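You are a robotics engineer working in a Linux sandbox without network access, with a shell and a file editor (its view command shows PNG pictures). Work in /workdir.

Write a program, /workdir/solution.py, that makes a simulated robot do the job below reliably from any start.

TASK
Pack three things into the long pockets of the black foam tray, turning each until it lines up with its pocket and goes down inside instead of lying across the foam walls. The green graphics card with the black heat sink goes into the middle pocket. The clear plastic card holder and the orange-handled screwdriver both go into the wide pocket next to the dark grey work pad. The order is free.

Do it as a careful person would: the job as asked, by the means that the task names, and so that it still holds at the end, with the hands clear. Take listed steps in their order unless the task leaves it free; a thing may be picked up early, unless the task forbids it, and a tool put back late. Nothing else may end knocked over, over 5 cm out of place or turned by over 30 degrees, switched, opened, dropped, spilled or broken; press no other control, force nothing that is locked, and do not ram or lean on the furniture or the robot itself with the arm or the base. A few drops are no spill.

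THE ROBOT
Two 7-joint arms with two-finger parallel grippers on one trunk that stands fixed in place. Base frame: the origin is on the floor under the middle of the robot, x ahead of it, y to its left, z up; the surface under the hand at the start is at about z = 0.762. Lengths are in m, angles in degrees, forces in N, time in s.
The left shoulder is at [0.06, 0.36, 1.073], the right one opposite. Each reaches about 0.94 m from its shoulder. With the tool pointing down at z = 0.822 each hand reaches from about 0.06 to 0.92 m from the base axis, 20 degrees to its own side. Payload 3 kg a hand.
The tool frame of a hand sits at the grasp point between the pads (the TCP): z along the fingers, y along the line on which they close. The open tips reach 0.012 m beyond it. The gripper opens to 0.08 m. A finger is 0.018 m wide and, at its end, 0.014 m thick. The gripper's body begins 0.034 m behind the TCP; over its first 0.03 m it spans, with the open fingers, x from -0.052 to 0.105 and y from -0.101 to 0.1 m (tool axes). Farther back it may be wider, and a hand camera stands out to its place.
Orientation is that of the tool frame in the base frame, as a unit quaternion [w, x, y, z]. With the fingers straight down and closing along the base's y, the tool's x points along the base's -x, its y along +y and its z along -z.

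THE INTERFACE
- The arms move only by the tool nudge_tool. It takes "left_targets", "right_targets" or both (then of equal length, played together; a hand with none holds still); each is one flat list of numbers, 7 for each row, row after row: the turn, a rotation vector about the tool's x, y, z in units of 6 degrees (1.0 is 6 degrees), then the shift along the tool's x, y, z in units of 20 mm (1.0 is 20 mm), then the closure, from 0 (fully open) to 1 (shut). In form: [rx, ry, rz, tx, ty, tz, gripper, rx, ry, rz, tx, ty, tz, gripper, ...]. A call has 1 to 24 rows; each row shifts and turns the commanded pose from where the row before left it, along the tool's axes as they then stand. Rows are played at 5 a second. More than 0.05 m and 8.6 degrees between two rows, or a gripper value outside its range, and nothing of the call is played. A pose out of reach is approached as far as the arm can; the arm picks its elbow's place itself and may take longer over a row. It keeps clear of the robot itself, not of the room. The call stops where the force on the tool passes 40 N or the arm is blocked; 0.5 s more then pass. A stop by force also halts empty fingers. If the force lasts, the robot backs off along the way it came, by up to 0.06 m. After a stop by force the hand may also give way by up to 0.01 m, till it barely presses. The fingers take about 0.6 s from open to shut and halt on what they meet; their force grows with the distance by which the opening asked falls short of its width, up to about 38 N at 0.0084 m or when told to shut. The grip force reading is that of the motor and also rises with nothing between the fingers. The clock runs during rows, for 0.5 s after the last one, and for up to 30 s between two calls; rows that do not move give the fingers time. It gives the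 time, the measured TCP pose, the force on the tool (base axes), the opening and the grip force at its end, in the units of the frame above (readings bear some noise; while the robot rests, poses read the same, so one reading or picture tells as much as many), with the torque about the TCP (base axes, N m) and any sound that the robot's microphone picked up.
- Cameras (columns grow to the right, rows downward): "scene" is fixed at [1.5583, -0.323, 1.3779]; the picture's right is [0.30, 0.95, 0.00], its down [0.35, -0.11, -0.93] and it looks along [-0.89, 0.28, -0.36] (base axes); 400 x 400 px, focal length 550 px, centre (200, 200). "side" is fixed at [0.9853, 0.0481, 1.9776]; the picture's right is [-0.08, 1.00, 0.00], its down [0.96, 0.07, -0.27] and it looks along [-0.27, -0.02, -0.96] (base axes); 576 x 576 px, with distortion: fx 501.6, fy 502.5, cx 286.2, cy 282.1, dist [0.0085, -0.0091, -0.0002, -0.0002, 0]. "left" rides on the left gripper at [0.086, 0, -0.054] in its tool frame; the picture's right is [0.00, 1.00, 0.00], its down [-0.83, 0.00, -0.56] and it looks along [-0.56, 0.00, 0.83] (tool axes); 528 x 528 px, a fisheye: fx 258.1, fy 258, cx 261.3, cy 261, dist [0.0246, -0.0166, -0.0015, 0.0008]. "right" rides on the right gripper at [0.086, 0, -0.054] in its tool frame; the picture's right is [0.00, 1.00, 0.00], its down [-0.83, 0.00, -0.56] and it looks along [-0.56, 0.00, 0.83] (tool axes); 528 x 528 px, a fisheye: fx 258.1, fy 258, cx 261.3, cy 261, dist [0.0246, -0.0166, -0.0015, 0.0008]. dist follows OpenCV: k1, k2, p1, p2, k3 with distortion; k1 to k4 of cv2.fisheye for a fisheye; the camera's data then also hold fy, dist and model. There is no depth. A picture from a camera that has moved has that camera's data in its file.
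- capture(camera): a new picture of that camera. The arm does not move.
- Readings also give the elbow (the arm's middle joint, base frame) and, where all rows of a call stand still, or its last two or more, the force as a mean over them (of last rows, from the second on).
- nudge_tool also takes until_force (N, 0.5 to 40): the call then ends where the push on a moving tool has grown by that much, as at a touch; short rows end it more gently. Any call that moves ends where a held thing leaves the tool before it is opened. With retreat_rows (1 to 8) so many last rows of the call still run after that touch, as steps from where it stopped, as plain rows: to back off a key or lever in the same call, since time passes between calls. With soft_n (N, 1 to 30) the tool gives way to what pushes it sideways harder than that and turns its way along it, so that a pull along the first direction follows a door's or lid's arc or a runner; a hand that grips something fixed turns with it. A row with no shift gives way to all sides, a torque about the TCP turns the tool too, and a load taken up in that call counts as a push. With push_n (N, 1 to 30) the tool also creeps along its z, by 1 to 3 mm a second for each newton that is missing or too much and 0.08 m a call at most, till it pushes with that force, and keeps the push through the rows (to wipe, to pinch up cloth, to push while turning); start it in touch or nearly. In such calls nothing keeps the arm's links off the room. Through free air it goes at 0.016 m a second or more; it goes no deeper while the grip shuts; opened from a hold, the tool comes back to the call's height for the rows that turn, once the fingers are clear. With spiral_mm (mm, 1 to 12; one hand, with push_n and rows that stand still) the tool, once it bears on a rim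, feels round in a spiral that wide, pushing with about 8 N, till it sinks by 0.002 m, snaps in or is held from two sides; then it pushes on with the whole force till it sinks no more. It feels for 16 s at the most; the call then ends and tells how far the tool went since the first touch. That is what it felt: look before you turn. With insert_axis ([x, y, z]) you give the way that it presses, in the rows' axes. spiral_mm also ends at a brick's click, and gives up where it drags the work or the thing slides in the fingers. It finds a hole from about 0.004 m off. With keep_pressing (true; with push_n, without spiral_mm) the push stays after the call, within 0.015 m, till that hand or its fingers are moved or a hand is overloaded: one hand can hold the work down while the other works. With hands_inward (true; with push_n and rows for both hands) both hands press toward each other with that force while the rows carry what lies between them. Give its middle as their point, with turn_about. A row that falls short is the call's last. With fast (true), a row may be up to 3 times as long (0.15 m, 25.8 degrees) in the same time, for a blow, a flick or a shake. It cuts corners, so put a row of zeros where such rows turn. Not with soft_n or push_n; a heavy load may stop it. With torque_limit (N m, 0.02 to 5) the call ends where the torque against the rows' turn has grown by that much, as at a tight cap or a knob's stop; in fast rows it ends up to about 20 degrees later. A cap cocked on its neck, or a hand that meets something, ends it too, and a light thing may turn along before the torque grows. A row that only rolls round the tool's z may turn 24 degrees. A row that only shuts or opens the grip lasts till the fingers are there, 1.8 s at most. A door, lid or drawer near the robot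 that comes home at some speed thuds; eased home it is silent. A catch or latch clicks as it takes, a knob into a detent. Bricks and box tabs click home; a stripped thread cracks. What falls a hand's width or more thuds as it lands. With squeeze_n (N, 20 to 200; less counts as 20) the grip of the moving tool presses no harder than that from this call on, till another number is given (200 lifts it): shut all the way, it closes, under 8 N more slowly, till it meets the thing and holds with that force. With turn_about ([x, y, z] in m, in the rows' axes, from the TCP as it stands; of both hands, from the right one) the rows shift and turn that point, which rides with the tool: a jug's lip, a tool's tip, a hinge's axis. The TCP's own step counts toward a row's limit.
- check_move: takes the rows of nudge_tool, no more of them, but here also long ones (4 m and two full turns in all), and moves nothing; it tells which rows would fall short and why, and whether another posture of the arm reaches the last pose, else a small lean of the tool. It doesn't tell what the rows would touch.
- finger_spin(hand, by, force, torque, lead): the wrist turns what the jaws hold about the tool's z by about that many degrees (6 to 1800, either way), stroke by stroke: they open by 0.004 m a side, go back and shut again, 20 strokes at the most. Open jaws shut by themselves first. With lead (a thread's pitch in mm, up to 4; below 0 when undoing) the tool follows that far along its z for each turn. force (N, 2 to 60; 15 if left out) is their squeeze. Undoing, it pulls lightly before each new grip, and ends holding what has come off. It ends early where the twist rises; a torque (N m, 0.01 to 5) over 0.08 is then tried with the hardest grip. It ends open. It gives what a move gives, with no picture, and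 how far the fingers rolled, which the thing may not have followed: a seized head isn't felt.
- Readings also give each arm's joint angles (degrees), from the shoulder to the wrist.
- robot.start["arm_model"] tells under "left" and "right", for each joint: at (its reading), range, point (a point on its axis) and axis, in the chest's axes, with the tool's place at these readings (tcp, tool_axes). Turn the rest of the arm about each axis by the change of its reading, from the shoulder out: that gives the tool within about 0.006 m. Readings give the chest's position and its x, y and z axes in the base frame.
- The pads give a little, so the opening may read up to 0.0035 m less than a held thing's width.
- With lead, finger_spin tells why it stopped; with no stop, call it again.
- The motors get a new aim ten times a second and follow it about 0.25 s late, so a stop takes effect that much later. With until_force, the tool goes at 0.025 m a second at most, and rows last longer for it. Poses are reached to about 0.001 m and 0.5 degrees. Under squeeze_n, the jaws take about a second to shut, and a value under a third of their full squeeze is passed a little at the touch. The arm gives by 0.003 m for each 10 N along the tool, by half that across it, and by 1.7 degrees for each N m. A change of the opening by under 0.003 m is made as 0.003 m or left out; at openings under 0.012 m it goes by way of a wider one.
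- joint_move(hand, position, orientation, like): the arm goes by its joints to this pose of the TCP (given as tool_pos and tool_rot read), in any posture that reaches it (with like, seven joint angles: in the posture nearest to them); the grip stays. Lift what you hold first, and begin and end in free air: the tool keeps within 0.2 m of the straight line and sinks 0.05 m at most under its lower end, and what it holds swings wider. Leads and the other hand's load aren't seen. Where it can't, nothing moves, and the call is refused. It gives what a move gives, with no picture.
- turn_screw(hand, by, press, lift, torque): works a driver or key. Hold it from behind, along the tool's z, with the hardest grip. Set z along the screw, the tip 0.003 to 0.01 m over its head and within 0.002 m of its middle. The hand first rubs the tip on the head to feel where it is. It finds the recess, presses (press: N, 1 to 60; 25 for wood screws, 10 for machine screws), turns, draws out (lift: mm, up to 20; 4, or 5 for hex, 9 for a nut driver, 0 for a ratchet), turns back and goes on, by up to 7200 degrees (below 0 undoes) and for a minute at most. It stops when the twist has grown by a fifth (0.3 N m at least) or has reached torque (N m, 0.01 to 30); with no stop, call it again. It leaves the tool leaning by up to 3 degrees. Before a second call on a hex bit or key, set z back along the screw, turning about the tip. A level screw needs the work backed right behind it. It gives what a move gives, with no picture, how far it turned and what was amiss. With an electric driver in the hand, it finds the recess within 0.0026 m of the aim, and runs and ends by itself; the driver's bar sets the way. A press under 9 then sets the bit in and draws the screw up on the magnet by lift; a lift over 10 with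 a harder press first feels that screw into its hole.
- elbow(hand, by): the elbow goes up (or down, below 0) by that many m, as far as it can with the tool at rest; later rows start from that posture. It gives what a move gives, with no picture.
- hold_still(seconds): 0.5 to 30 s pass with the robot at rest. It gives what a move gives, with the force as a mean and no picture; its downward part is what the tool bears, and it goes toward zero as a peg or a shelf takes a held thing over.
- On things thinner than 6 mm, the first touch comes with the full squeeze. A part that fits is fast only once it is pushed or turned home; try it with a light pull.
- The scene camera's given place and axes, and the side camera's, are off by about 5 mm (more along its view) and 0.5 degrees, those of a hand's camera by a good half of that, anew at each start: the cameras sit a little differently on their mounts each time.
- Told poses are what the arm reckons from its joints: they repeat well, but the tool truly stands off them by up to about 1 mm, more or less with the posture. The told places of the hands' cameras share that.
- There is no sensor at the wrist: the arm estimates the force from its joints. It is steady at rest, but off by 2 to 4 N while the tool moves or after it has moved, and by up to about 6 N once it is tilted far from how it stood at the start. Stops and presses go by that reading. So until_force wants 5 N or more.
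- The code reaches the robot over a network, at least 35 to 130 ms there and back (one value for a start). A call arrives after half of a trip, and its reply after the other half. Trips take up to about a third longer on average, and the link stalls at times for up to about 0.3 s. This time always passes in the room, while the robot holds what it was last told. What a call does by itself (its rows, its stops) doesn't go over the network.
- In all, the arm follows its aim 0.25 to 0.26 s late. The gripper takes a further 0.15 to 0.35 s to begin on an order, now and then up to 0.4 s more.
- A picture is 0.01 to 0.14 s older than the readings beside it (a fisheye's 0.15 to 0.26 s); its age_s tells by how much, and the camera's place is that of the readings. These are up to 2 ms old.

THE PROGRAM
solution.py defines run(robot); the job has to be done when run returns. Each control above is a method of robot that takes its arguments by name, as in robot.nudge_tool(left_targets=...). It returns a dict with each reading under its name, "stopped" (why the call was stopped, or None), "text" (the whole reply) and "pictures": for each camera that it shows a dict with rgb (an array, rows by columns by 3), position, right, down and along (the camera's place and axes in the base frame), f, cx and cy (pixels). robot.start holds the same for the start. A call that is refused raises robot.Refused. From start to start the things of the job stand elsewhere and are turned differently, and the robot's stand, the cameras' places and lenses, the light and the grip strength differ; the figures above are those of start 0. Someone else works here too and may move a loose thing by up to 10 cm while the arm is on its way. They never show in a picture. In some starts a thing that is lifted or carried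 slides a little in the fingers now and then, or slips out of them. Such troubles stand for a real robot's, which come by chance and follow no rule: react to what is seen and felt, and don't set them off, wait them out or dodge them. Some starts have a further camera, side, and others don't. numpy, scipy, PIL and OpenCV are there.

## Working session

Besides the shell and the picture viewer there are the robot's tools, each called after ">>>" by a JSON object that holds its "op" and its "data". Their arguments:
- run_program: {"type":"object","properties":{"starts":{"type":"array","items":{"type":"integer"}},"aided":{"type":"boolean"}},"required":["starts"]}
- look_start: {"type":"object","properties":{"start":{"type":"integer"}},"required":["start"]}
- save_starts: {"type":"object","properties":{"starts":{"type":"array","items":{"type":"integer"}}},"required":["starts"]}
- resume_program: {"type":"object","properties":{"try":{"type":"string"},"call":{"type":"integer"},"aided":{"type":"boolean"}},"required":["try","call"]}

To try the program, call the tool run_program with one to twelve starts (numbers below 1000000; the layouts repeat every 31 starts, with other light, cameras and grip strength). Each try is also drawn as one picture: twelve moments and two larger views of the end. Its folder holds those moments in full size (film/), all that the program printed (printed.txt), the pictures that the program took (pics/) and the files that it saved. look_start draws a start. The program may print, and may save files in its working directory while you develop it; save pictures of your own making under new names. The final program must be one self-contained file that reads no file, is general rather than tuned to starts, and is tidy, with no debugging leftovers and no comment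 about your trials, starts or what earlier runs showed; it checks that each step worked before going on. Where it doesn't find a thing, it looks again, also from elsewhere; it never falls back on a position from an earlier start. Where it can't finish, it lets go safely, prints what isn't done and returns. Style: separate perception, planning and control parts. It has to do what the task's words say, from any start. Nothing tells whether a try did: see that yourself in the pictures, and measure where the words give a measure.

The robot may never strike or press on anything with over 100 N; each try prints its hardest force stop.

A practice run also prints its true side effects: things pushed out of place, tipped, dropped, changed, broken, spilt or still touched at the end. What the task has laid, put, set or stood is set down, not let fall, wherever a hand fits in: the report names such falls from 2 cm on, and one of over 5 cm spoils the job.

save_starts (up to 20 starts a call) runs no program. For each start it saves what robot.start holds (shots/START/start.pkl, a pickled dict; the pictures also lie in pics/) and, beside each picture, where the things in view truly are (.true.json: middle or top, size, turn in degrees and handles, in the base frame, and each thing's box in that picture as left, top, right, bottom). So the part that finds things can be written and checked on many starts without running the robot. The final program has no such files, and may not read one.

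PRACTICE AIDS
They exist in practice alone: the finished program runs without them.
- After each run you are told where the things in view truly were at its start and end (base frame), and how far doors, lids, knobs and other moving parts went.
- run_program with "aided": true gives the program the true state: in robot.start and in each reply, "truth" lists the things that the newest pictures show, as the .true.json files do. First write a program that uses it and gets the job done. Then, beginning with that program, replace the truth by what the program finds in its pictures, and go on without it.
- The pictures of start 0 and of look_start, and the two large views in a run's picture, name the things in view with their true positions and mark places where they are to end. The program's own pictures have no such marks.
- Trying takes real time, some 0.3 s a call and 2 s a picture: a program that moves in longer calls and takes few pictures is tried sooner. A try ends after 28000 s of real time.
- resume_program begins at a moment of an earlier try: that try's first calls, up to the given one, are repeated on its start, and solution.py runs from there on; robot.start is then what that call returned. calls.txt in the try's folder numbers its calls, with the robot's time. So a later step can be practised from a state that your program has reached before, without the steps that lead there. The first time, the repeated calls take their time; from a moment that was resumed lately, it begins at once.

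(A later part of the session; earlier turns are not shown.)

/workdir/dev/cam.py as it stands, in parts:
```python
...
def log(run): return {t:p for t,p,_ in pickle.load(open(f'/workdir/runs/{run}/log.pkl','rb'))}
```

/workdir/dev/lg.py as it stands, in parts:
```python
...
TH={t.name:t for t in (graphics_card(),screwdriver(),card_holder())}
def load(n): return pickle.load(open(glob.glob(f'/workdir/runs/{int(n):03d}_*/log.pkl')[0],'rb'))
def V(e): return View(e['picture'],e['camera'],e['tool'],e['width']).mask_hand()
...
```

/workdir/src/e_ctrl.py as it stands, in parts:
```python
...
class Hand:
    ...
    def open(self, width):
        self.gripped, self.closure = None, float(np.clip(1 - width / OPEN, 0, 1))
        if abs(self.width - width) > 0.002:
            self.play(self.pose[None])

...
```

>>> {"op": "run_program", "data": {"starts": [2,3,5,7], "aided": true}}

```text
start 2: the program ran to its end; ended at 217 s after 90 calls; force stops 0; side effects: none; picture: runs/007_start2/film.png
truly, at the start (base frame, m): graphics card middle [0.618, 0.163, 0.77], turned -135.0 degrees; foam tray cable pocket top [0.781, -0.352, 0.777], turned -135.0 degrees; cross screwdriver middle [0.904, -0.093, 0.871], turned -47.0 degrees; foam tray screw pocket top [0.883, -0.251, 0.777], turned -135.0 degrees; clear card holder middle [0.73, 0.344, 0.784], turned -93.0 degrees; side panel middle [0.634, -0.393, 0.935], turned 45.0 degrees; wide drive power plug middle [0.678, -0.271, 0.78], turned 52.0 degrees; data plug middle [0.744, -0.259, 0.78], turned 50.0 degrees; drive power cable middle [0.73, -0.319, 0.779]; narrow supply plug middle [0.782, -0.327, 0.78], turned -46.0 degrees; data plug middle [0.81, -0.365, 0.78], turned -10.0 degrees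; fan plug middle [0.808, -0.135, 0.78], turned 42.0 degrees; data cable middle [0.817, -0.37, 0.779]; fan lead middle [0.879, -0.207, 0.778]
truly, at the end (base frame, m): graphics card middle [0.648, -0.223, 0.788], turned 139.0 degrees; foam tray cable pocket top [0.781, -0.352, 0.777], turned -135.0 degrees; cross screwdriver middle [0.78, -0.168, 0.794], turned -53.0 degrees; foam tray screw pocket top [0.883, -0.251, 0.777], turned -135.0 degrees; clear card holder middle [0.843, -0.214, 0.804], turned -137.0 degrees; side panel middle [0.634, -0.393, 0.935], turned 45.0 degrees
truly, parts that move: fan rotor turns from 0 (shut) to 360 (open) degrees: -0 at the start, -0 to -0 on the way, -0 at the end; processor fan rotor turns from 0 (shut) to 360 (open) degrees: -0 at the start, -0 to -0 on the way, -0 at the end; power supply fan rotor turns from 0 (shut) to 360 (open) degrees: 0 at the start, 0 to 0 on the way, 0 at the end
8, 763.6] ypr[40.3, 0.0, 0.0] [0.85, 0.41, 0.85, 0.85, 0.24, 0.19, 0.85, 0.87, 0.87] (0.4)
[161s c67] plan_transfer: right cost 3.3 grasp [-29.0, -8.0, 35.0] ypr[90.0, 0.0, 0.0] open 0.045 spot None (1.9)
[168s c69] raise_elbow: [-10.0, -52.0, -6.0, 149.0, -5.0, 83.0, -14.0] (0.0)
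[175s c72] look: #14 right tool [-242.5, 99.8, 861.1] ypr[130.0, -0.2, 0.1] q [22.0, 60.0, 38.0, 68.0, -36.0, 64.0, -24.0] (0.0)
[175s c72] sight: card holder True [-225.4, 117.1, 761.9] ypr[40.2, 0.0, 0.0] [0.57, 0.57, 0.21, 0.58, 0.22, 0.21, 0.57, 0.58, 0.58] (0.4)
[175s c72] plan_transfer: right cost 1.9 grasp [-29.0, -8.0, 35.0] ypr[90.0, 0.0, 0.0] open 0.045 spot None (0.2)
[180s c74] creep: short 0.7 F [-1.7, -1.0, 0.5] (0.0)
[182s c75] grip: True w 0.0194 (0.0)
[186s c77] look: #15 right tool [-240.3, 93.1, 856.9] ypr[130.0, 0.1, 0.4] q [21.0, 59.0, 38.0, 70.0, -36.0, 63.0, -24.0] (0.0)
[186s c77] check_held: card holder change [-2.1, 0.1, -0.4] ypr[0.0, 0.5, 0.0] [0.34, 0.34, 0.23] w 0.0194 (0.1)
[192s c80] look: #16 right tool [182.1, -7.3, 915.2] ypr[89.2, 1.8, 0.6] q [-2.0, 58.0, 28.0, 56.0, -25.0, 73.0, -22.0] (0.0)
[192s c80] check_held: card holder change [0.7, -0.1, 0.3] ypr[0.0, 0.3, -0.0] [0.51, 0.47, 0.47] w 0.0194 (0.1)
[192s c80] tray_offset: [-1.0, -1.9, 0.0] ypr[-0.1, 0.0, 0.0] sc 0.44 (0.0)
[193s c81] plan_descent: cost 1.8 thing [210.3, -0.6, 787.9] ypr[-1.3, 1.1, -2.1] tool [181.7, -8.0, 823.8] ypr[88.7, 1.3, 1.1] swing 0 (0.0)
[198s c82] creep: short 2.8 F [-1.5, -1.0, 0.1] (0.0)
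[204s c84] creep: short 1.9 F [-0.4, -1.4, 0.8] (0.0)
[206s c86] look: #17 right tool [182.7, -8.5, 911.9] ypr[88.5, 1.6, 1.2] q [-4.0, 58.0, 29.0, 57.0, -25.0, 72.0, -21.0] (0.0)
[206s c86] sight: card holder True [214.6, 0.8, 779.6] ypr[-2.1, 0.9, -2.5] [0.75, 0.73, 0.74, 0.68, 0.37, 0.3, 0.73, 0.84, 0.84] (0.5)
[210s c88] look: #18 right tool [115.1, -82.4, 988.2] ypr[15.3, -0.0, 0.4] q [-6.0, 28.0, 24.0, 94.0, -12.0, 60.0, 51.0] (0.0)
[210s c88] sight: graphics card True [85.6, -144.9, 777.0] ypr[-174.6, 0.0, 0.0] [0.63, 0.63, 0.34, 0.21, 0.16, 0.23, 0.63, 0.65, 0.65] (0.4)
[210s c88] sight: screwdriver True [73.4, -3.2, 798.3] ypr[-9.3, -11.9, 0.0] [0.43, 0.41, 0.44, 0.43, 0.3, 0.41, 0.43, 0.55, 0.55] (0.3)
[210s c88] sight: card holder True [210.8, -0.7, 781.3] ypr[-3.6, 1.7, -1.6] [0.68, 0.68, 0.43, 0.68, 0.36, 0.26, 0.68, 0.76, 0.76] (0.3)
[217s c90] raise_elbow: [-12.0, -53.0, -0.0, 150.0, -0.0, 83.0, -12.0] (0.0)
All three things are packed.
time 216.6 calls 90 cpu 36

start 3: the program ran to its end; ended at 240 s after 100 calls; force stops 0; side effects: none; picture: runs/007_start3/film.png
truly, at the start (base frame, m): graphics card middle [0.618, 0.163, 0.77], turned -135.0 degrees; foam tray cable pocket top [0.781, -0.352, 0.777], turned -135.0 degrees; cross screwdriver middle [0.904, -0.093, 0.871], turned -47.0 degrees; foam tray screw pocket top [0.882, -0.251, 0.777], turned -135.0 degrees; clear card holder middle [0.658, 0.335, 0.784], turned 138.0 degrees; side panel middle [0.634, -0.393, 0.935], turned 45.0 degrees; wide drive power plug middle [0.678, -0.271, 0.78], turned 52.0 degrees; card slot cover middle [0.93, 0.054, 0.921], turned -132.0 degrees; drive power cable middle [0.73, -0.319, 0.779]; data plug middle [0.744,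 -0.259, 0.78], turned 50.0 degrees
truly, at the end (base frame, m): graphics card middle [0.648, -0.222, 0.788], turned 141.0 degrees; foam tray cable pocket top [0.781, -0.352, 0.777], turned -135.0 degrees; cross screwdriver middle [0.82, -0.152, 0.793], turned -40.0 degrees; foam tray screw pocket top [0.882, -0.251, 0.777], turned -135.0 degrees; clear card holder middle [0.828, -0.202, 0.803], turned 49.0 degrees; side panel middle [0.634, -0.393, 0.935], turned 45.0 degrees
truly, parts that move: fan rotor turns from 0 (shut) to 360 (open) degrees: -0 at the start, -0 to -0 on the way, -0 at the end; processor fan rotor turns from 0 (shut) to 360 (open) degrees: -0 at the start, -0 to -0 on the way, -0 at the end
: card holder True [-261.0, 84.8, 762.3] ypr[-79.7, 0.0, 0.0] [0.73, 0.73, 0.27, 0.3, 0.45, 0.29, 0.73, 0.72, 0.72] (0.4)
[182s c76] plan_transfer: right cost 3.7 grasp [-29.0, -8.0, 35.0] ypr[-90.0, 8.0, 0.0] open 0.045 spot None (1.7)
[187s c77] raise_elbow: [-2.0, -52.0, -11.0, 148.0, -9.0, 84.0, -8.0] (0.0)
[194s c80] look: #14 right tool [-281.4, 109.5, 855.7] ypr[-169.6, 8.3, 0.0] q [34.0, 59.0, 26.0, 63.0, -34.0, 64.0, -81.0] (0.0)
[194s c80] sight: card holder True [-258.0, 85.8, 762.4] ypr[-79.5, 0.0, 0.0] [0.85, 0.85, 0.39, 0.85, 0.85, 0.41, 0.85, 0.85, 0.85] (0.4)
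[194s c80] plan_transfer: right cost 2.2 grasp [-29.0, -8.0, 35.0] ypr[-90.0, 8.0, 0.0] open 0.045 spot None (0.3)
[200s c82] creep: short 0.9 F [0.1, 0.8, 2.7] (0.0)
[201s c83] grip: True w 0.0195 (0.0)
[204s c85] look: #15 right tool [-276.7, 111.6, 856.8] ypr[-169.6, 8.3, -0.1] q [34.0, 59.0, 25.0, 62.0, -33.0, 64.0, -82.0] (0.0)
[204s c85] check_held: card holder change [-2.5, 0.2, -0.0] ypr[0.0, -1.2, -0.0] [0.71, 0.71, 0.71] w 0.0194 (0.1)
[211s c88] look: #16 right tool [219.1, -6.6, 931.8] ypr[91.0, -1.0, -9.4] q [6.0, 54.0, 8.0, 58.0, -16.0, 63.0, -28.0] (0.0)
[211s c88] check_held: card holder change [0.1, -0.2, 0.2] ypr[0.0, 0.0, 0.0] [0.81, 0.81, 0.81] w 0.0194 (0.1)
[211s c88] tray_offset: [-2.6, -1.8, 0.0] ypr[0.1, 0.0, 0.0] sc 0.36 (0.0)
[213s c89] plan_descent: cost 1.8 thing [196.1, -5.5, 792.7] ypr[-179.0, 7.6, -10.9] tool [220.2, -6.3, 832.2] ypr[91.2, -1.7, -7.6] swing 0 (0.0)
[219s c91] creep: short 1.5 F [-0.3, 2.1, 3.8] (0.0)
[226s c95] look: #17 right tool [221.4, -7.2, 931.8] ypr[91.3, -1.5, -8.1] q [6.0, 53.0, 9.0, 59.0, -14.0, 63.0, -29.0] (0.0)
[226s c95] sight: card holder True [193.9, -7.2, 787.8] ypr[-178.7, -0.3, 29.7] [0.47, 0.35, 0.52, 0.53, 0.3, 0.49, 0.48, 0.55, 0.55, 0.67] (0.4)
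[230s c97] look: #18 right tool [186.8, -83.2, 988.3] ypr[164.9, 0.3, -0.0] q [-10.0, 36.0, 25.0, 82.0, -16.0, 66.0, -102.0] (0.0)
[230s c97] sight: graphics card True [78.3, -142.7, 777.2] ypr[-173.6, 0.0, 0.0] [0.19, 0.57, 0.25, 0.2, 0.22, 0.28, 0.57, 0.62, 0.62] (0.5)
[230s c97] sight: screwdriver True [95.8, 19.0, 808.9] ypr[1.7, -0.8, -0.0] [0.5, 0.53, 0.51, 0.49, 0.4, 0.5, 0.53, 0.6, 0.58] (0.4)
[230s c97] sight: card holder True [192.6, -3.8, 781.9] ypr[-177.2, -4.0, 24.2] [0.56, 0.55, 0.4, 0.3, 0.56, 0.32, 0.56, 0.77, 0.77, 0.75] (0.5)
[240s c100] raise_elbow: [-19.0, -53.0, 5.0, 150.0, 4.0, 83.0, -17.0] (0.0)
All three things are packed.
time 239.7 calls 100 cpu 37

start 5: the program ran to its end; ended at 236 s after 102 calls; force stops 0; side effects: none; picture: runs/007_start5/film.png
truly, at the start (base frame, m): graphics card middle [0.689, 0.092, 0.77], turned -135.0 degrees; foam tray cable pocket top [0.852, -0.423, 0.777], turned -135.0 degrees; cross screwdriver middle [0.975, -0.164, 0.871], turned -47.0 degrees; foam tray screw pocket top [0.953, -0.322, 0.777], turned -135.0 degrees; clear card holder middle [0.838, 0.205, 0.784], turned -26.0 degrees; side panel middle [0.705, -0.464, 0.935], turned 45.0 degrees; card slot cover middle [1.0, -0.017, 0.921], turned -132.0 degrees; wide drive power plug middle [0.749, -0.341, 0.78], turned 52.0 degrees
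truly, at the end (base frame, m): graphics card middle [0.716, -0.294, 0.788], turned 138.0 degrees; foam tray cable pocket top [0.852, -0.423, 0.777], turned -135.0 degrees; cross screwdriver middle [0.873, -0.228, 0.788], turned -34.0 degrees; foam tray screw pocket top [0.953, -0.322, 0.777], turned -135.0 degrees; clear card holder middle [0.911, -0.287, 0.806], turned -139.0 degrees; side panel middle [0.705, -0.464, 0.935], turned 45.0 degrees
truly, parts that move: fan rotor turns from 0 (shut) to 360 (open) degrees: -0 at the start, -0 to -0 on the way, -0 at the end; processor fan rotor turns from 0 (shut) to 360 (open) degrees: -0 at the start, -0 to -0 on the way, -0 at the end; power supply fan rotor turns from 0 (shut) to 360 (open) degrees: 0 at the start, 0 to 0 on the way, 0 at the end
79] sight: card holder True [-197.0, 122.3, 762.0] ypr[99.9, 0.0, 0.0] [0.88, 0.88, 0.41, 0.88, 0.39, 0.39, 0.88, 0.88, 0.88] (0.4)
[178s c79] plan_transfer: right cost 5.8 grasp [-29.0, -8.0, 35.0] ypr[90.0, -8.0, 0.0] open 0.045 spot None (1.7)
[184s c80] raise_elbow: [-4.0, -53.0, -11.0, 149.0, -8.0, 83.0, -9.0] (0.0)
[191s c83] look: #15 right tool [-171.6, 98.2, 854.3] ypr[-170.4, -7.7, 0.2] q [15.0, 66.0, 32.0, 53.0, -23.0, 71.0, -106.0] (0.0)
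[191s c83] sight: card holder True [-194.7, 126.7, 761.9] ypr[99.8, 0.0, 0.0] [0.7, 0.71, 0.41, 0.25, 0.25, 0.69, 0.7, 0.71, 0.71] (0.4)
[191s c83] plan_transfer: right cost 4.5 grasp [-29.0, -8.0, 35.0] ypr[90.0, -8.0, 0.0] open 0.045 spot None (0.0)
[197s c85] creep: short 0.8 F [0.6, -0.4, 0.0] (0.0)
[198s c86] grip: True w 0.0196 (0.0)
[202s c88] look: #16 right tool [-170.3, 102.8, 856.1] ypr[-170.4, -7.7, 0.1] q [16.0, 67.0, 31.0, 50.0, -22.0, 72.0, -106.0] (0.0)
[202s c88] check_held: card holder change [-1.0, 0.0, -0.9] ypr[0.0, -1.1, -0.0] [0.28, 0.3, 0.28] w 0.0196 (0.1)
[209s c91] look: #17 right tool [171.2, -11.0, 921.2] ypr[89.1, -3.4, -17.4] q [6.0, 58.0, 5.0, 55.0, -20.0, 56.0, -26.0] (0.0)
[209s c91] check_held: card holder change [-1.1, -1.9, 1.2] ypr[-0.0, 0.6, -0.0] [0.38, 0.36, 0.35] w 0.0196 (0.1)
[209s c91] tray_offset: [1.0, -5.1, 0.0] ypr[-0.1, 0.0, 0.0] sc 0.37 (0.0)
[210s c92] plan_descent: cost 4.3 thing [211.6, -2.8, 811.9] ypr[-0.5, -18.6, -5.2] tool [170.8, -9.4, 835.9] ypr[90.3, -2.2, -18.6] swing 0 (0.0)
[215s c93] creep: short 2.2 F [0.9, -0.1, 2.6] (0.0)
[222s c97] look: #18 right tool [173.0, -9.7, 924.0] ypr[90.2, -2.5, -18.5] q [7.0, 57.0, 4.0, 56.0, -20.0, 55.0, -26.0] (0.0)
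[222s c97] sight: card holder True [211.8, -3.7, 788.9] ypr[-3.1, 0.0, 0.0] [0.68, 0.67, 0.64, 0.68, 0.69, 0.7, 0.65, 0.73, 0.73, 0.76] (0.4)
[226s c99] look: #19 right tool [187.8, -80.9, 989.4] ypr[165.2, 0.0, 0.1] q [-9.0, 54.0, 23.0, 50.0, -19.0, 78.0, -111.0] (0.0)
[226s c99] sight: graphics card True [76.6, -141.3, 776.7] ypr[-177.4, 2.5, -0.1] [0.51, 0.32, 0.3, 0.21, 0.36, 0.17, 0.51, 0.59, 0.59] (0.4)
[226s c99] sight: screwdriver True [90.3, -3.2, 805.3] ypr[8.0, -4.0, 0.0] [0.57, 0.17, 0.23, 0.31, -0.01, 0.38, 0.35, 0.78, 0.4] (0.2)
[226s c99] sight: card holder True [213.2, -0.8, 792.8] ypr[-3.0, 4.9, 4.1] [0.4, 0.5, 0.5, 0.32, 0.3, 0.35, 0.5, 0.7, 0.62] (0.3)
[236s c102] raise_elbow: [-19.0, -54.0, 4.0, 150.0, 4.0, 83.0, -16.0] (0.0)
All three things are packed.
time 235.5 calls 102 cpu 30

start 7: the program ran to its end; ended at 209 s after 84 calls; force stops 0; side effects: none; picture: runs/007_start7/film.png
truly, at the start (base frame, m): graphics card middle [0.583, 0.057, 0.77], turned -135.0 degrees; foam tray cable pocket top [0.746, -0.459, 0.777], turned -135.0 degrees; cross screwdriver middle [0.869, -0.199, 0.871], turned -47.0 degrees; foam tray screw pocket top [0.847, -0.357, 0.777], turned -135.0 degrees; clear card holder middle [0.703, 0.222, 0.784], turned -45.0 degrees; side panel middle [0.599, -0.499, 0.935], turned 45.0 degrees; card slot cover middle [0.894, -0.052, 0.921], turned -132.0 degrees; wide drive power plug middle [0.643, -0.377, 0.78], turned 52.0 degrees; drive power cable middle [0.694, -0.425, 0.779]; data plug middle [0.708, -0.365, 0.78], turned 50.0 degrees; power supply fan rotor middle [1.055, 0.114, 0.963], turned to 0.0 degrees (shut 0.0, open 360.0); narrow supply plug middle [0.746, -0.433, 0.78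], turned -46.0 degrees; processor fan rotor middle [1.03, -0.055, 0.924], turned to -0.0 degrees (shut 0.0, open 360.0)
truly, at the end (base frame, m): graphics card middle [0.609, -0.329, 0.788], turned 137.0 degrees; foam tray cable pocket top [0.746, -0.459, 0.777], turned -135.0 degrees; cross screwdriver middle [0.752, -0.262, 0.788], turned 148.0 degrees; foam tray screw pocket top [0.847, -0.357, 0.777], turned -135.0 degrees; clear card holder middle [0.712, -0.225, 0.811], turned -135.0 degrees; side panel middle [0.599, -0.499, 0.935], turned 45.0 degrees
truly, parts that move: power supply fan rotor turns from 0 (shut) to 360 (open) degrees: 0 at the start, 0 to 0 on the way, 0 at the end; processor fan rotor turns from 0 (shut) to 360 (open) degrees: -0 at the start, -0 to -0 on the way, -0 at the end; fan rotor turns from 0 (shut) to 360 (open) degrees: -0 at the start, -0 to -0 on the way, -0 at the end
 [0.81, 0.82, 0.45, 0.81, 0.49, 0.4, 0.79, 0.82, 0.82, 0.8] (0.4)
[144s c59] plan_transfer: left cost 6.5 grasp [-29.0, -8.0, 35.0] ypr[-90.0, 0.0, 0.0] open 0.045 spot None (3.3)
[154s c61] raise_elbow: [5.0, -54.0, -12.0, 149.0, -10.0, 84.0, -1.0] (0.0)
[159s c64] look: #9 left tool [-231.6, 272.0, 858.9] ypr[1.0, -0.3, 0.2] q [16.0, 32.0, -1.0, 105.0, 1.0, 42.0, -30.0] (0.0)
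[159s c64] sight: card holder True [-242.8, 301.7, 762.2] ypr[91.2, 0.0, 0.0] [0.84, 0.48, 0.85, 0.85, 0.38, 0.36, 0.84, 0.85, 0.85] (0.4)
[159s c64] plan_transfer: left cost 5.1 grasp [-29.0, -8.0, 35.0] ypr[-90.0, 0.0, 0.0] open 0.045 spot None (0.7)
[166s c66] creep: short 1.0 F [-0.5, 0.6, 0.3] (0.0)
[167s c67] grip: True w 0.0192 (0.0)
[170s c69] look: #10 left tool [-234.7, 273.2, 857.3] ypr[1.2, -0.3, -0.0] q [15.0, 32.0, -1.0, 106.0, 1.0, 42.0, -30.0] (0.0)
[170s c69] check_held: card holder change [-1.8, 0.0, 1.7] ypr[-0.0, -1.5, 0.0] [0.72, 0.72, 0.73] w 0.0192 (0.2)
[177s c72] look: #11 left tool [49.2, -10.4, 918.7] ypr[-86.3, 0.1, 12.5] q [35.0, 64.0, 16.0, 45.0, -17.0, 60.0, -84.0] (0.0)
[177s c72] check_held: card holder change [-0.2, -0.0, -0.0] ypr[0.0, 1.5, 0.0] [0.83, 0.83, 0.83] w 0.0192 (0.1)
[177s c72] tray_offset: [5.6, -1.7, 0.0] ypr[1.0, 0.0, 0.0] sc 0.38 (0.0)
[178s c73] plan_descent: cost 5.1 thing [86.7, -0.9, 808.1] ypr[2.1, -12.7, -0.3] tool [50.7, -8.1, 837.5] ypr[-87.9, -0.2, 12.7] swing 0 (0.0)
[183s c74] creep: short 0.8 F [-2.2, 0.2, -0.6] (0.0)
[190s c78] look: #12 left tool [49.7, -8.0, 920.2] ypr[-87.6, -0.4, 13.0] q [36.0, 67.0, 16.0, 38.0, -16.0, 63.0, -86.0] (0.0)
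[190s c78] sight: card holder True [80.8, 2.3, 790.1] ypr[0.5, -10.4, 11.2] [0.59, 0.59, 0.59, 0.59, 0.59, 0.26, 0.58, 0.79, 0.8, 0.79] (0.4)
[196s c79] raise_elbow: [-4.0, -52.0, -10.0, 148.0, -8.0, 83.0, -10.0] (0.0)
[202s c82] look: #13 right tool [116.8, -83.8, 988.7] ypr[14.9, 0.2, -0.2] q [5.0, 18.0, -0.0, 108.0, 0.0, 55.0, 34.0] (0.0)
[202s c82] sight: graphics card True [81.9, -146.7, 776.5] ypr[-179.6, 0.0, 0.0] [0.54, 0.33, 0.33, 0.35, 0.19, 0.19, 0.54, 0.55, 0.59] (0.4)
[202s c82] sight: screwdriver True [238.1, 15.9, 792.9] ypr[6.2, 2.5, 0.0] [0.49, 0.48, 0.52, 0.42, 0.53, 0.47, 0.5, 0.57, 0.57] (0.3)
[202s c82] sight: card holder True [83.6, 0.4, 792.8] ypr[-2.3, -8.2, 3.5] [0.64, 0.55, 0.63, 0.55, 0.39, 0.33, 0.63, 0.83, 0.83, 0.83] (0.4)
[208s c84] raise_elbow: [5.0, -55.0, -12.0, 150.0, -10.0, 84.0, -1.0] (0.0)
All three things are packed.
time 208.5 calls 84 cpu 27
```

```bash
cd /workdir; cat runs/007_start7/printed.txt | cut -c1-220; ls runs/007_start7 runs/007_start7/film
```

```text
[0s c0] find_tray: [654.7, -169.2, 0.0] ypr[-45.2, 0.0, 0.0] (1.7)
[0s c0] sight: graphics card True [-212.5, 105.9, 763.7] ypr[0.9, 0.0, 0.0] [0.55, 0.41, 0.33, 0.35, 0.3, 0.32, 0.58, 0.44] (2.1)
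[0s c0] sight: screwdriver True [110.9, 131.0, 873.4] ypr[-4.1, 2.5, 0.0] [0.62, 0.49, 0.62, 0.35, 0.61, 0.49, 0.62, 0.62] (1.5)
[0s c0] sight: card holder True [-245.4, 306.5, 763.3] ypr[90.8, 0.0, 0.0] [0.54, 0.36, 0.36, 0.37, 0.39, 0.53, 0.55, 0.55] (1.9)
[12s c1] raise_elbow: [-2.0, -52.0, -11.0, 148.0, -9.0, 84.0, -8.0] (0.0)
[31s c7] look: #0 right tool [116.0, -83.4, 989.5] ypr[15.1, 0.4, -0.1] q [-1.0, 17.0, 6.0, 108.0, -2.0, 55.0, 36.0] (0.0)
[31s c7] tray_offset: [-0.2, 3.9, 0.0] ypr[-0.3, 0.0, 0.0] sc 0.63 (0.0)
[31s c7] plan_transfer: right cost 3.6 grasp [45.0, -3.0, 16.5] ypr[0.0, 8.0, 0.0] open 0.062 spot None (1.5)
[37s c10] look: #1 right tool [-158.0, 99.0, 838.4] ypr[1.2, 8.0, -0.1] q [23.0, 40.0, 11.0, 96.0, 1.0, 46.0, 75.0] (0.0)
[37s c10] sight: graphics card True [-211.6, 102.7, 760.1] ypr[0.5, 0.0, 0.0] [0.55, 0.52, 0.54, 0.23, 0.52, 0.54, 0.54, 0.56, 0.56] (0.4)
[37s c10] plan_transfer: right cost 2.2 grasp [45.0, -3.0, 16.5] ypr[0.0, 8.0, 0.0] open 0.062 spot None (0.2)
[42s c12] creep: short 2.8 F [1.8, -0.2, 5.9] (0.0)
[45s c13] grip: True w 0.0455 (0.0)
[48s c14] creep: short 3.3 F [1.1, 1.2, -1.9] (0.0)
[48s c15] look: #2 right tool [-157.7, 99.4, 832.8] ypr[0.4, 8.2, 0.1] q [22.0, 41.0, 12.0, 97.0, 0.0, 45.0, 76.0] (0.0)
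[48s c15] check_held: graphics card change [-0.5, 0.2, 0.8] ypr[0.0, 0.6, 0.0] [0.57, 0.5, 0.48] w 0.0455 (0.2)
[60s c20] look: #3 right tool [42.6, -146.0, 923.3] ypr[-178.7, -6.5, -0.3] q [-21.0, 12.0, 27.0, 128.0, -0.0, 45.0, -130.0] (0.0)
[60s c20] check_held: graphics card change [0.0, -0.1, 0.2] ypr[0.0, -0.4, 0.0] [0.5, 0.43, 0.47] w 0.0455 (0.1)
[60s c20] tray_offset: [1.2, -3.7, 0.0] ypr[-0.3, 0.0, 0.0] sc 0.37 (0.0)
[66s c23] plan_descent: cost 1.4 thing [82.7, -145.2, 795.9] ypr[-178.4, -13.7, 0.0] tool [43.3, -143.1, 823.5] ypr[-178.4, -5.9, 0.0] swing 0 (0.0)
[73s c25] creep: short 1.2 F [0.0, 0.3, 1.5] (0.0)
   stop c27: stopped in row 3 (right hand): the force on the tool changed by as muc F [1.6, 2.6, 1.5] w 0.0523 z 0.8239
   stop c28: stopped in row 3 (right hand): the force on the tool changed by as muc F [3.8, 1.5, 0.3] w 0.0521 z 0.8264
   stop c29: stopped in row 3 (right hand): the force on the tool changed by as muc F [1.5, 0.6, -0.6] w 0.0523 z 0.8273
   stop c30: stopped in row 4 (right hand): the force on the tool changed by as muc F [3.0, 2.0, 1.0] w 0.0521 z 0.8325
[85s c33] look: #4 right tool [42.4, -147.6, 921.9] ypr[-178.4, -6.0, 0.4] q [-24.0, 12.0, 29.0, 128.0, -2.0, 45.0, -129.0] (0.0)
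[85s c33] sight: graphics card True [81.0, -147.8, 777.7] ypr[-177.5, 0.0, 0.0] [0.67, 0.66, 0.6, 0.66, 0.19, 0.3, 0.63, 0.67, 0.67, 0.64] (0.5)
[85s c33] plan_transfer: right cost 7.8 grasp [-42.0, 0.0, 3.0] ypr[-169.1, 15.0, -4.1] open 0.06 spot None (4.2)
[96s c38] look: #5 right tool [53.2, 124.3, 936.2] ypr[-172.6, 12.8, -4.7] q [3.0, 44.0, 23.0, 80.0, -31.0, 51.0, -106.0] (0.0)
[96s c38] sight: screwdriver True [104.9, 129.6, 872.5] ypr[-2.2, 2.5, 0.0] [0.78, 0.42, 0.21, 0.3, 0.23, 0.3, 0.78, 0.71, 0.73] (0.3)
[96s c38] plan_transfer: right cost 4.9 grasp [-37.0, 0.0, 3.0] ypr[-168.0, 15.0, 0.0] open 0.06 spot None (1.2)
[107s c42] creep: short 0.4 F [-0.4, 0.1, 1.1] (0.0)
[108s c43] grip: True w 0.0317 (0.0)
[112s c45] look: #6 right tool [54.5, 124.3, 935.7] ypr[-170.2, 12.7, -0.3] q [5.0, 46.0, 22.0, 76.0, -31.0, 57.0, -108.0] (0.0)
[112s c45] check_held: screwdriver change [3.2, 2.6, 4.9] ypr[-0.0, 12.5, -0.0] [0.02, 0.42, 0.19] w 0.0317 (0.2)
[125s c50] look: #7 right tool [230.3, -0.6, 923.8] ypr[-0.1, -7.1, -0.5] q [7.0, 44.0, -5.0, 76.0, -3.0, 56.0, 51.0] (0.0)
[125s c50] check_held: screwdriver change [0.1, 0.6, 0.4] ypr[0.0, -1.1, 0.0] [0.46, 0.47, 0.47] w 0.0316 (0.1)
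[125s c50] tray_offset: [-7.4, 4.6, 0.0] ypr[0.4, 0.0, 0.0] sc 0.42 (0.0)
[129s c53] plan_descent: cost 0.5 thing [205.7, 3.7, 809.5] ypr[179.3, 9.1, -0.1] tool [244.4, 0.0, 823.8] ypr[-0.7, -6.4, 0.1] swing 1 (0.0)
[135s c55] creep: short 0.7 F [-2.0, -0.6, 3.2] (0.0)
[142s c57] creep: short 1.6 F [1.0, -0.3, -2.2] (0.0)
[144s c59] look: #8 right tool [244.8, 0.6, 921.5] ypr[-0.7, -6.5, -0.3] q [5.0, 47.0, -3.0, 72.0, -3.0, 58.0, 51.0] (0.0)
[144s c59] sight: screwdriver True [202.9, 13.3, 792.2] ypr[-170.0, 2.5, 0.0] [0.81, 0.82, 0.45, 0.81, 0.49, 0.4, 0.79, 0.82, 0.82, 0.8] (0.4)
[144s c59] plan_transfer: left cost 6.5 grasp [-29.0, -8.0, 35.0] ypr[-90.0, 0.0, 0.0] open 0.045 spot None (3.3)
[154s c61] raise_elbow: [5.0, -54.0, -12.0, 149.0, -10.0, 84.0, -1.0] (0.0)
[159s c64] look: #9 left tool [-231.6, 272.0, 858.9] ypr[1.0, -0.3, 0.2] q [16.0, 32.0, -1.0, 105.0, 1.0, 42.0, -30.0] (0.0)
[159s c64] sight: card holder True [-242.8, 301.7, 762.2] ypr[91.2, 0.0, 0.0] [0.84, 0.48, 0.85, 0.85, 0.38, 0.36, 0.84, 0.85, 0.85] (0.4)
[159s c64] plan_transfer: left cost 5.1 grasp [-29.0, -8.0, 35.0] ypr[-90.0, 0.0, 0.0] open 0.045 spot None (0.7)
[166s c66] creep: short 1.0 F [-0.5, 0.6, 0.3] (0.0)
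[167s c67] grip: True w 0.0192 (0.0)
[170s c69] look: #10 left tool [-234.7, 273.2, 857.3] ypr[1.2, -0.3, -0.0] q [15.0, 32.0, -1.0, 106.0, 1.0, 42.0, -30.0] (0.0)
[170s c69] check_held: card holder change [-1.8, 0.0, 1.7] ypr[-0.0, -1.5, 0.0] [0.72, 0.72, 0.73] w 0.0192 (0.2)
[177s c72] look: #11 left tool [49.2, -10.4, 918.7] ypr[-86.3, 0.1, 12.5] q [35.0, 64.0, 16.0, 45.0, -17.0, 60.0, -84.0] (0.0)
[177s c72] check_held: card holder change [-0.2, -0.0, -0.0] ypr[0.0, 1.5, 0.0] [0.83, 0.83, 0.83] w 0.0192 (0.1)
[177s c72] tray_offset: [5.6, -1.7, 0.0] ypr[1.0, 0.0, 0.0] sc 0.38 (0.0)
[178s c73] plan_descent: cost 5.1 thing [86.7, -0.9, 808.1] ypr[2.1, -12.7, -0.3] tool [50.7, -8.1, 837.5] ypr[-87.9, -0.2, 12.7] swing 0 (0.0)
[183s c74] creep: short 0.8 F [-2.2, 0.2, -0.6] (0.0)
[190s c78] look: #12 left tool [49.7, -8.0, 920.2] ypr[-87.6, -0.4, 13.0] q [36.0, 67.0, 16.0, 38.0, -16.0, 63.0, -86.0] (0.0)
[190s c78] sight: card holder True [80.8, 2.3, 790.1] ypr[0.5, -10.4, 11.2] [0.59, 0.59, 0.59, 0.59, 0.59, 0.26, 0.58, 0.79, 0.8, 0.79] (0.4)
[196s c79] raise_elbow: [-4.0, -52.0, -10.0, 148.0, -8.0, 83.0, -10.0] (0.0)
[202s c82] look: #13 right tool [116.8, -83.8, 988.7] ypr[14.9, 0.2, -0.2] q [5.0, 18.0, -0.0, 108.0, 0.0, 55.0, 34.0] (0.0)
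[202s c82] sight: graphics card True [81.9, -146.7, 776.5] ypr[-179.6, 0.0, 0.0] [0.54, 0.33, 0.33, 0.35, 0.19, 0.19, 0.54, 0.55, 0.59] (0.4)
[202s c82] sight: screwdriver True [238.1, 15.9, 792.9] ypr[6.2, 2.5, 0.0] [0.49, 0.48, 0.52, 0.42, 0.53, 0.47, 0.5, 0.57, 0.57] (0.3)
[202s c82] sight: card holder True [83.6, 0.4, 792.8] ypr[-2.3, -8.2, 3.5] [0.64, 0.55, 0.63, 0.55, 0.39, 0.33, 0.63, 0.83, 0.83, 0.83] (0.4)
[208s c84] raise_elbow: [5.0, -55.0, -12.0, 150.0, -10.0, 84.0, -1.0] (0.0)
All three things are packed.
time 208.5 calls 84 cpu 27
runs/007_start7:
calls.txt
film
film.png
log.pkl
pics
printed.txt
solution.py

runs/007_start7/film:
00_0s.png
01_17s.png
02_36s.png
03_48s.png
04_72s.png
05_84s.png
06_103s.png
07_115s.png
08_142s.png
09_159s.png
10_196s.png
11_209s.png
```

View /workdir/runs/007_start7/film.png

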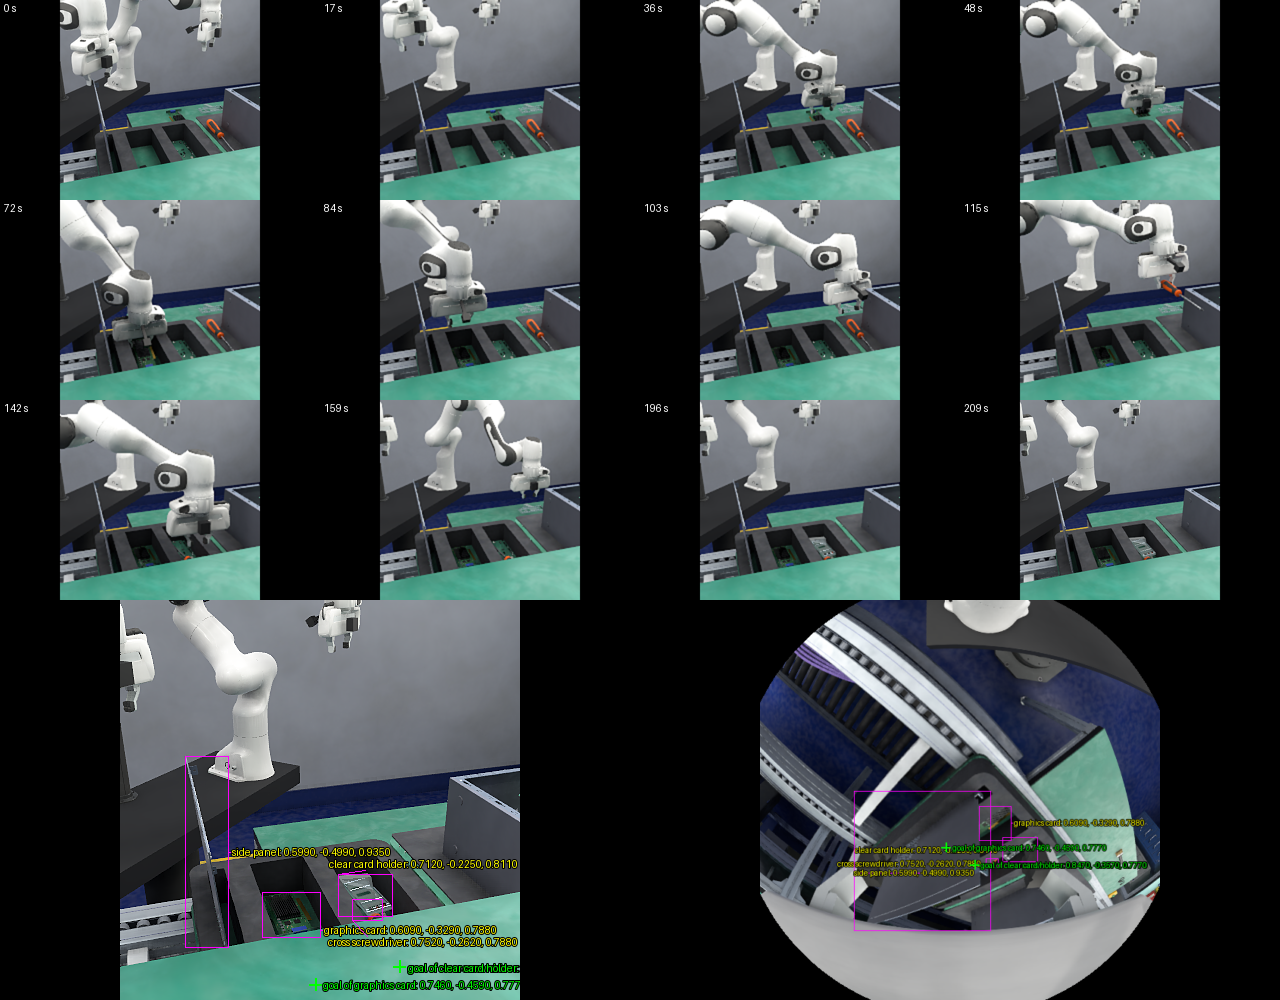

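```bash
cd /workdir/dev; python - <<'E'
import re
s=open('lg.py').read()
s=s.replace("def load(n): return pickle.load(open(glob.glob(f'/workdir/runs/{int(n):03d}_*/log.pkl')[0],'rb'))",
"""def rundir(n):
    n=str(n); r,_,st=n.partition('.')
    return glob.glob(f'/workdir/runs/{int(r):03d}_start{st or "*"}')[0]
def load(n): return pickle.load(open(rundir(n)+'/log.pkl','rb'))""")
open('lg.py','w').write(s)
E
python lg.py 7.2:-1n 7.3:-1n 7.5:-1n 7.7:-1n 7.7:-1 7.7:6
python - <<'E'
import sys; sys.path.insert(0,'/workdir/dev')
from lg import *
L=load('7.7'); print(L[1]['truth'])
E
```

```text
[{'name': 'graphics card', 'centre': [0.583, 0.057, 0.77], 'size': [0.015, 0.156, 0.085], 'yaw': -135.0, 'tilt': 89, 'foot_top_z': [0.761, 0.778]}, {'name': 'foam tray cable pocket', 'top': [0.746, -0.459, 0.777], 'size': [0.106, 0.537], 'yaw': -135.0}, {'name': 'cross screwdriver', 'centre': [0.869, -0.199, 0.871], 'size': [0.242, 0.032, 0.028], 'yaw': -47.0, 'tilt': 2, 'foot_top_z': [0.852, 0.89]}, {'name': 'foam tray screw pocket', 'top': [0.847, -0.357, 0.777], 'size': [0.097, 0.537], 'yaw': -135.0}, {'name': 'clear card holder', 'centre': [0.703, 0.222, 0.784], 'size': [0.074, 0.14, 0.044], 'yaw': -45.0, 'tilt': 0, 'foot_top_z': [0.762, 0.806]}, {'name': 'card slot cover', 'centre': [0.894, -0.052, 0.921], 'size': [0.016, 0.015, 0.092], 'yaw': -132.0, 'tilt': 0, 'foot_top_z': [0.875, 0.967]}, {'name': 'fan plug', 'centre': [0.772, -0.241, 0.78], 'size': [0.008, 0.005, 0.013], 'yaw': 42.0, 'tilt': 90, 'foot_top_z': [0.777, 0.782]}, {'name': 'data plug', 'centre': [0.708, -0.365, 0.78], 'size': [0.014, 0.006, 0.018], 'yaw': 50.0, 'tilt': 90, 'foot_top_z': [0.777, 0.783]}, {'name': 'wide drive power plug', 'centre': [0.643, -0.377, 0.78], 'size': [0.022, 0.006, 0.018], 'yaw': 52.0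, 'tilt': 90, 'foot_top_z': [0.777, 0.783]}, {'name': 'fan lead', 'centre': [0.844, -0.313, 0.778], 'corners': [[0.898, -0.358, 0.78], [0.777, -0.246, 0.78], [0.777, -0.246, 0.78], [0.866, -0.363, 0.778]], 'top_z': 0.78}, {'name': 'processor fan rotor', 'centre': [1.03, -0.055, 0.924], 'moves': 'turns', 'axis': [0.0, 0.0, 1.0], 'pivot': [1.03, -0.055, 0.91], 'now': -0.0, 'shut_open': [0.0, 360.0]}]
```

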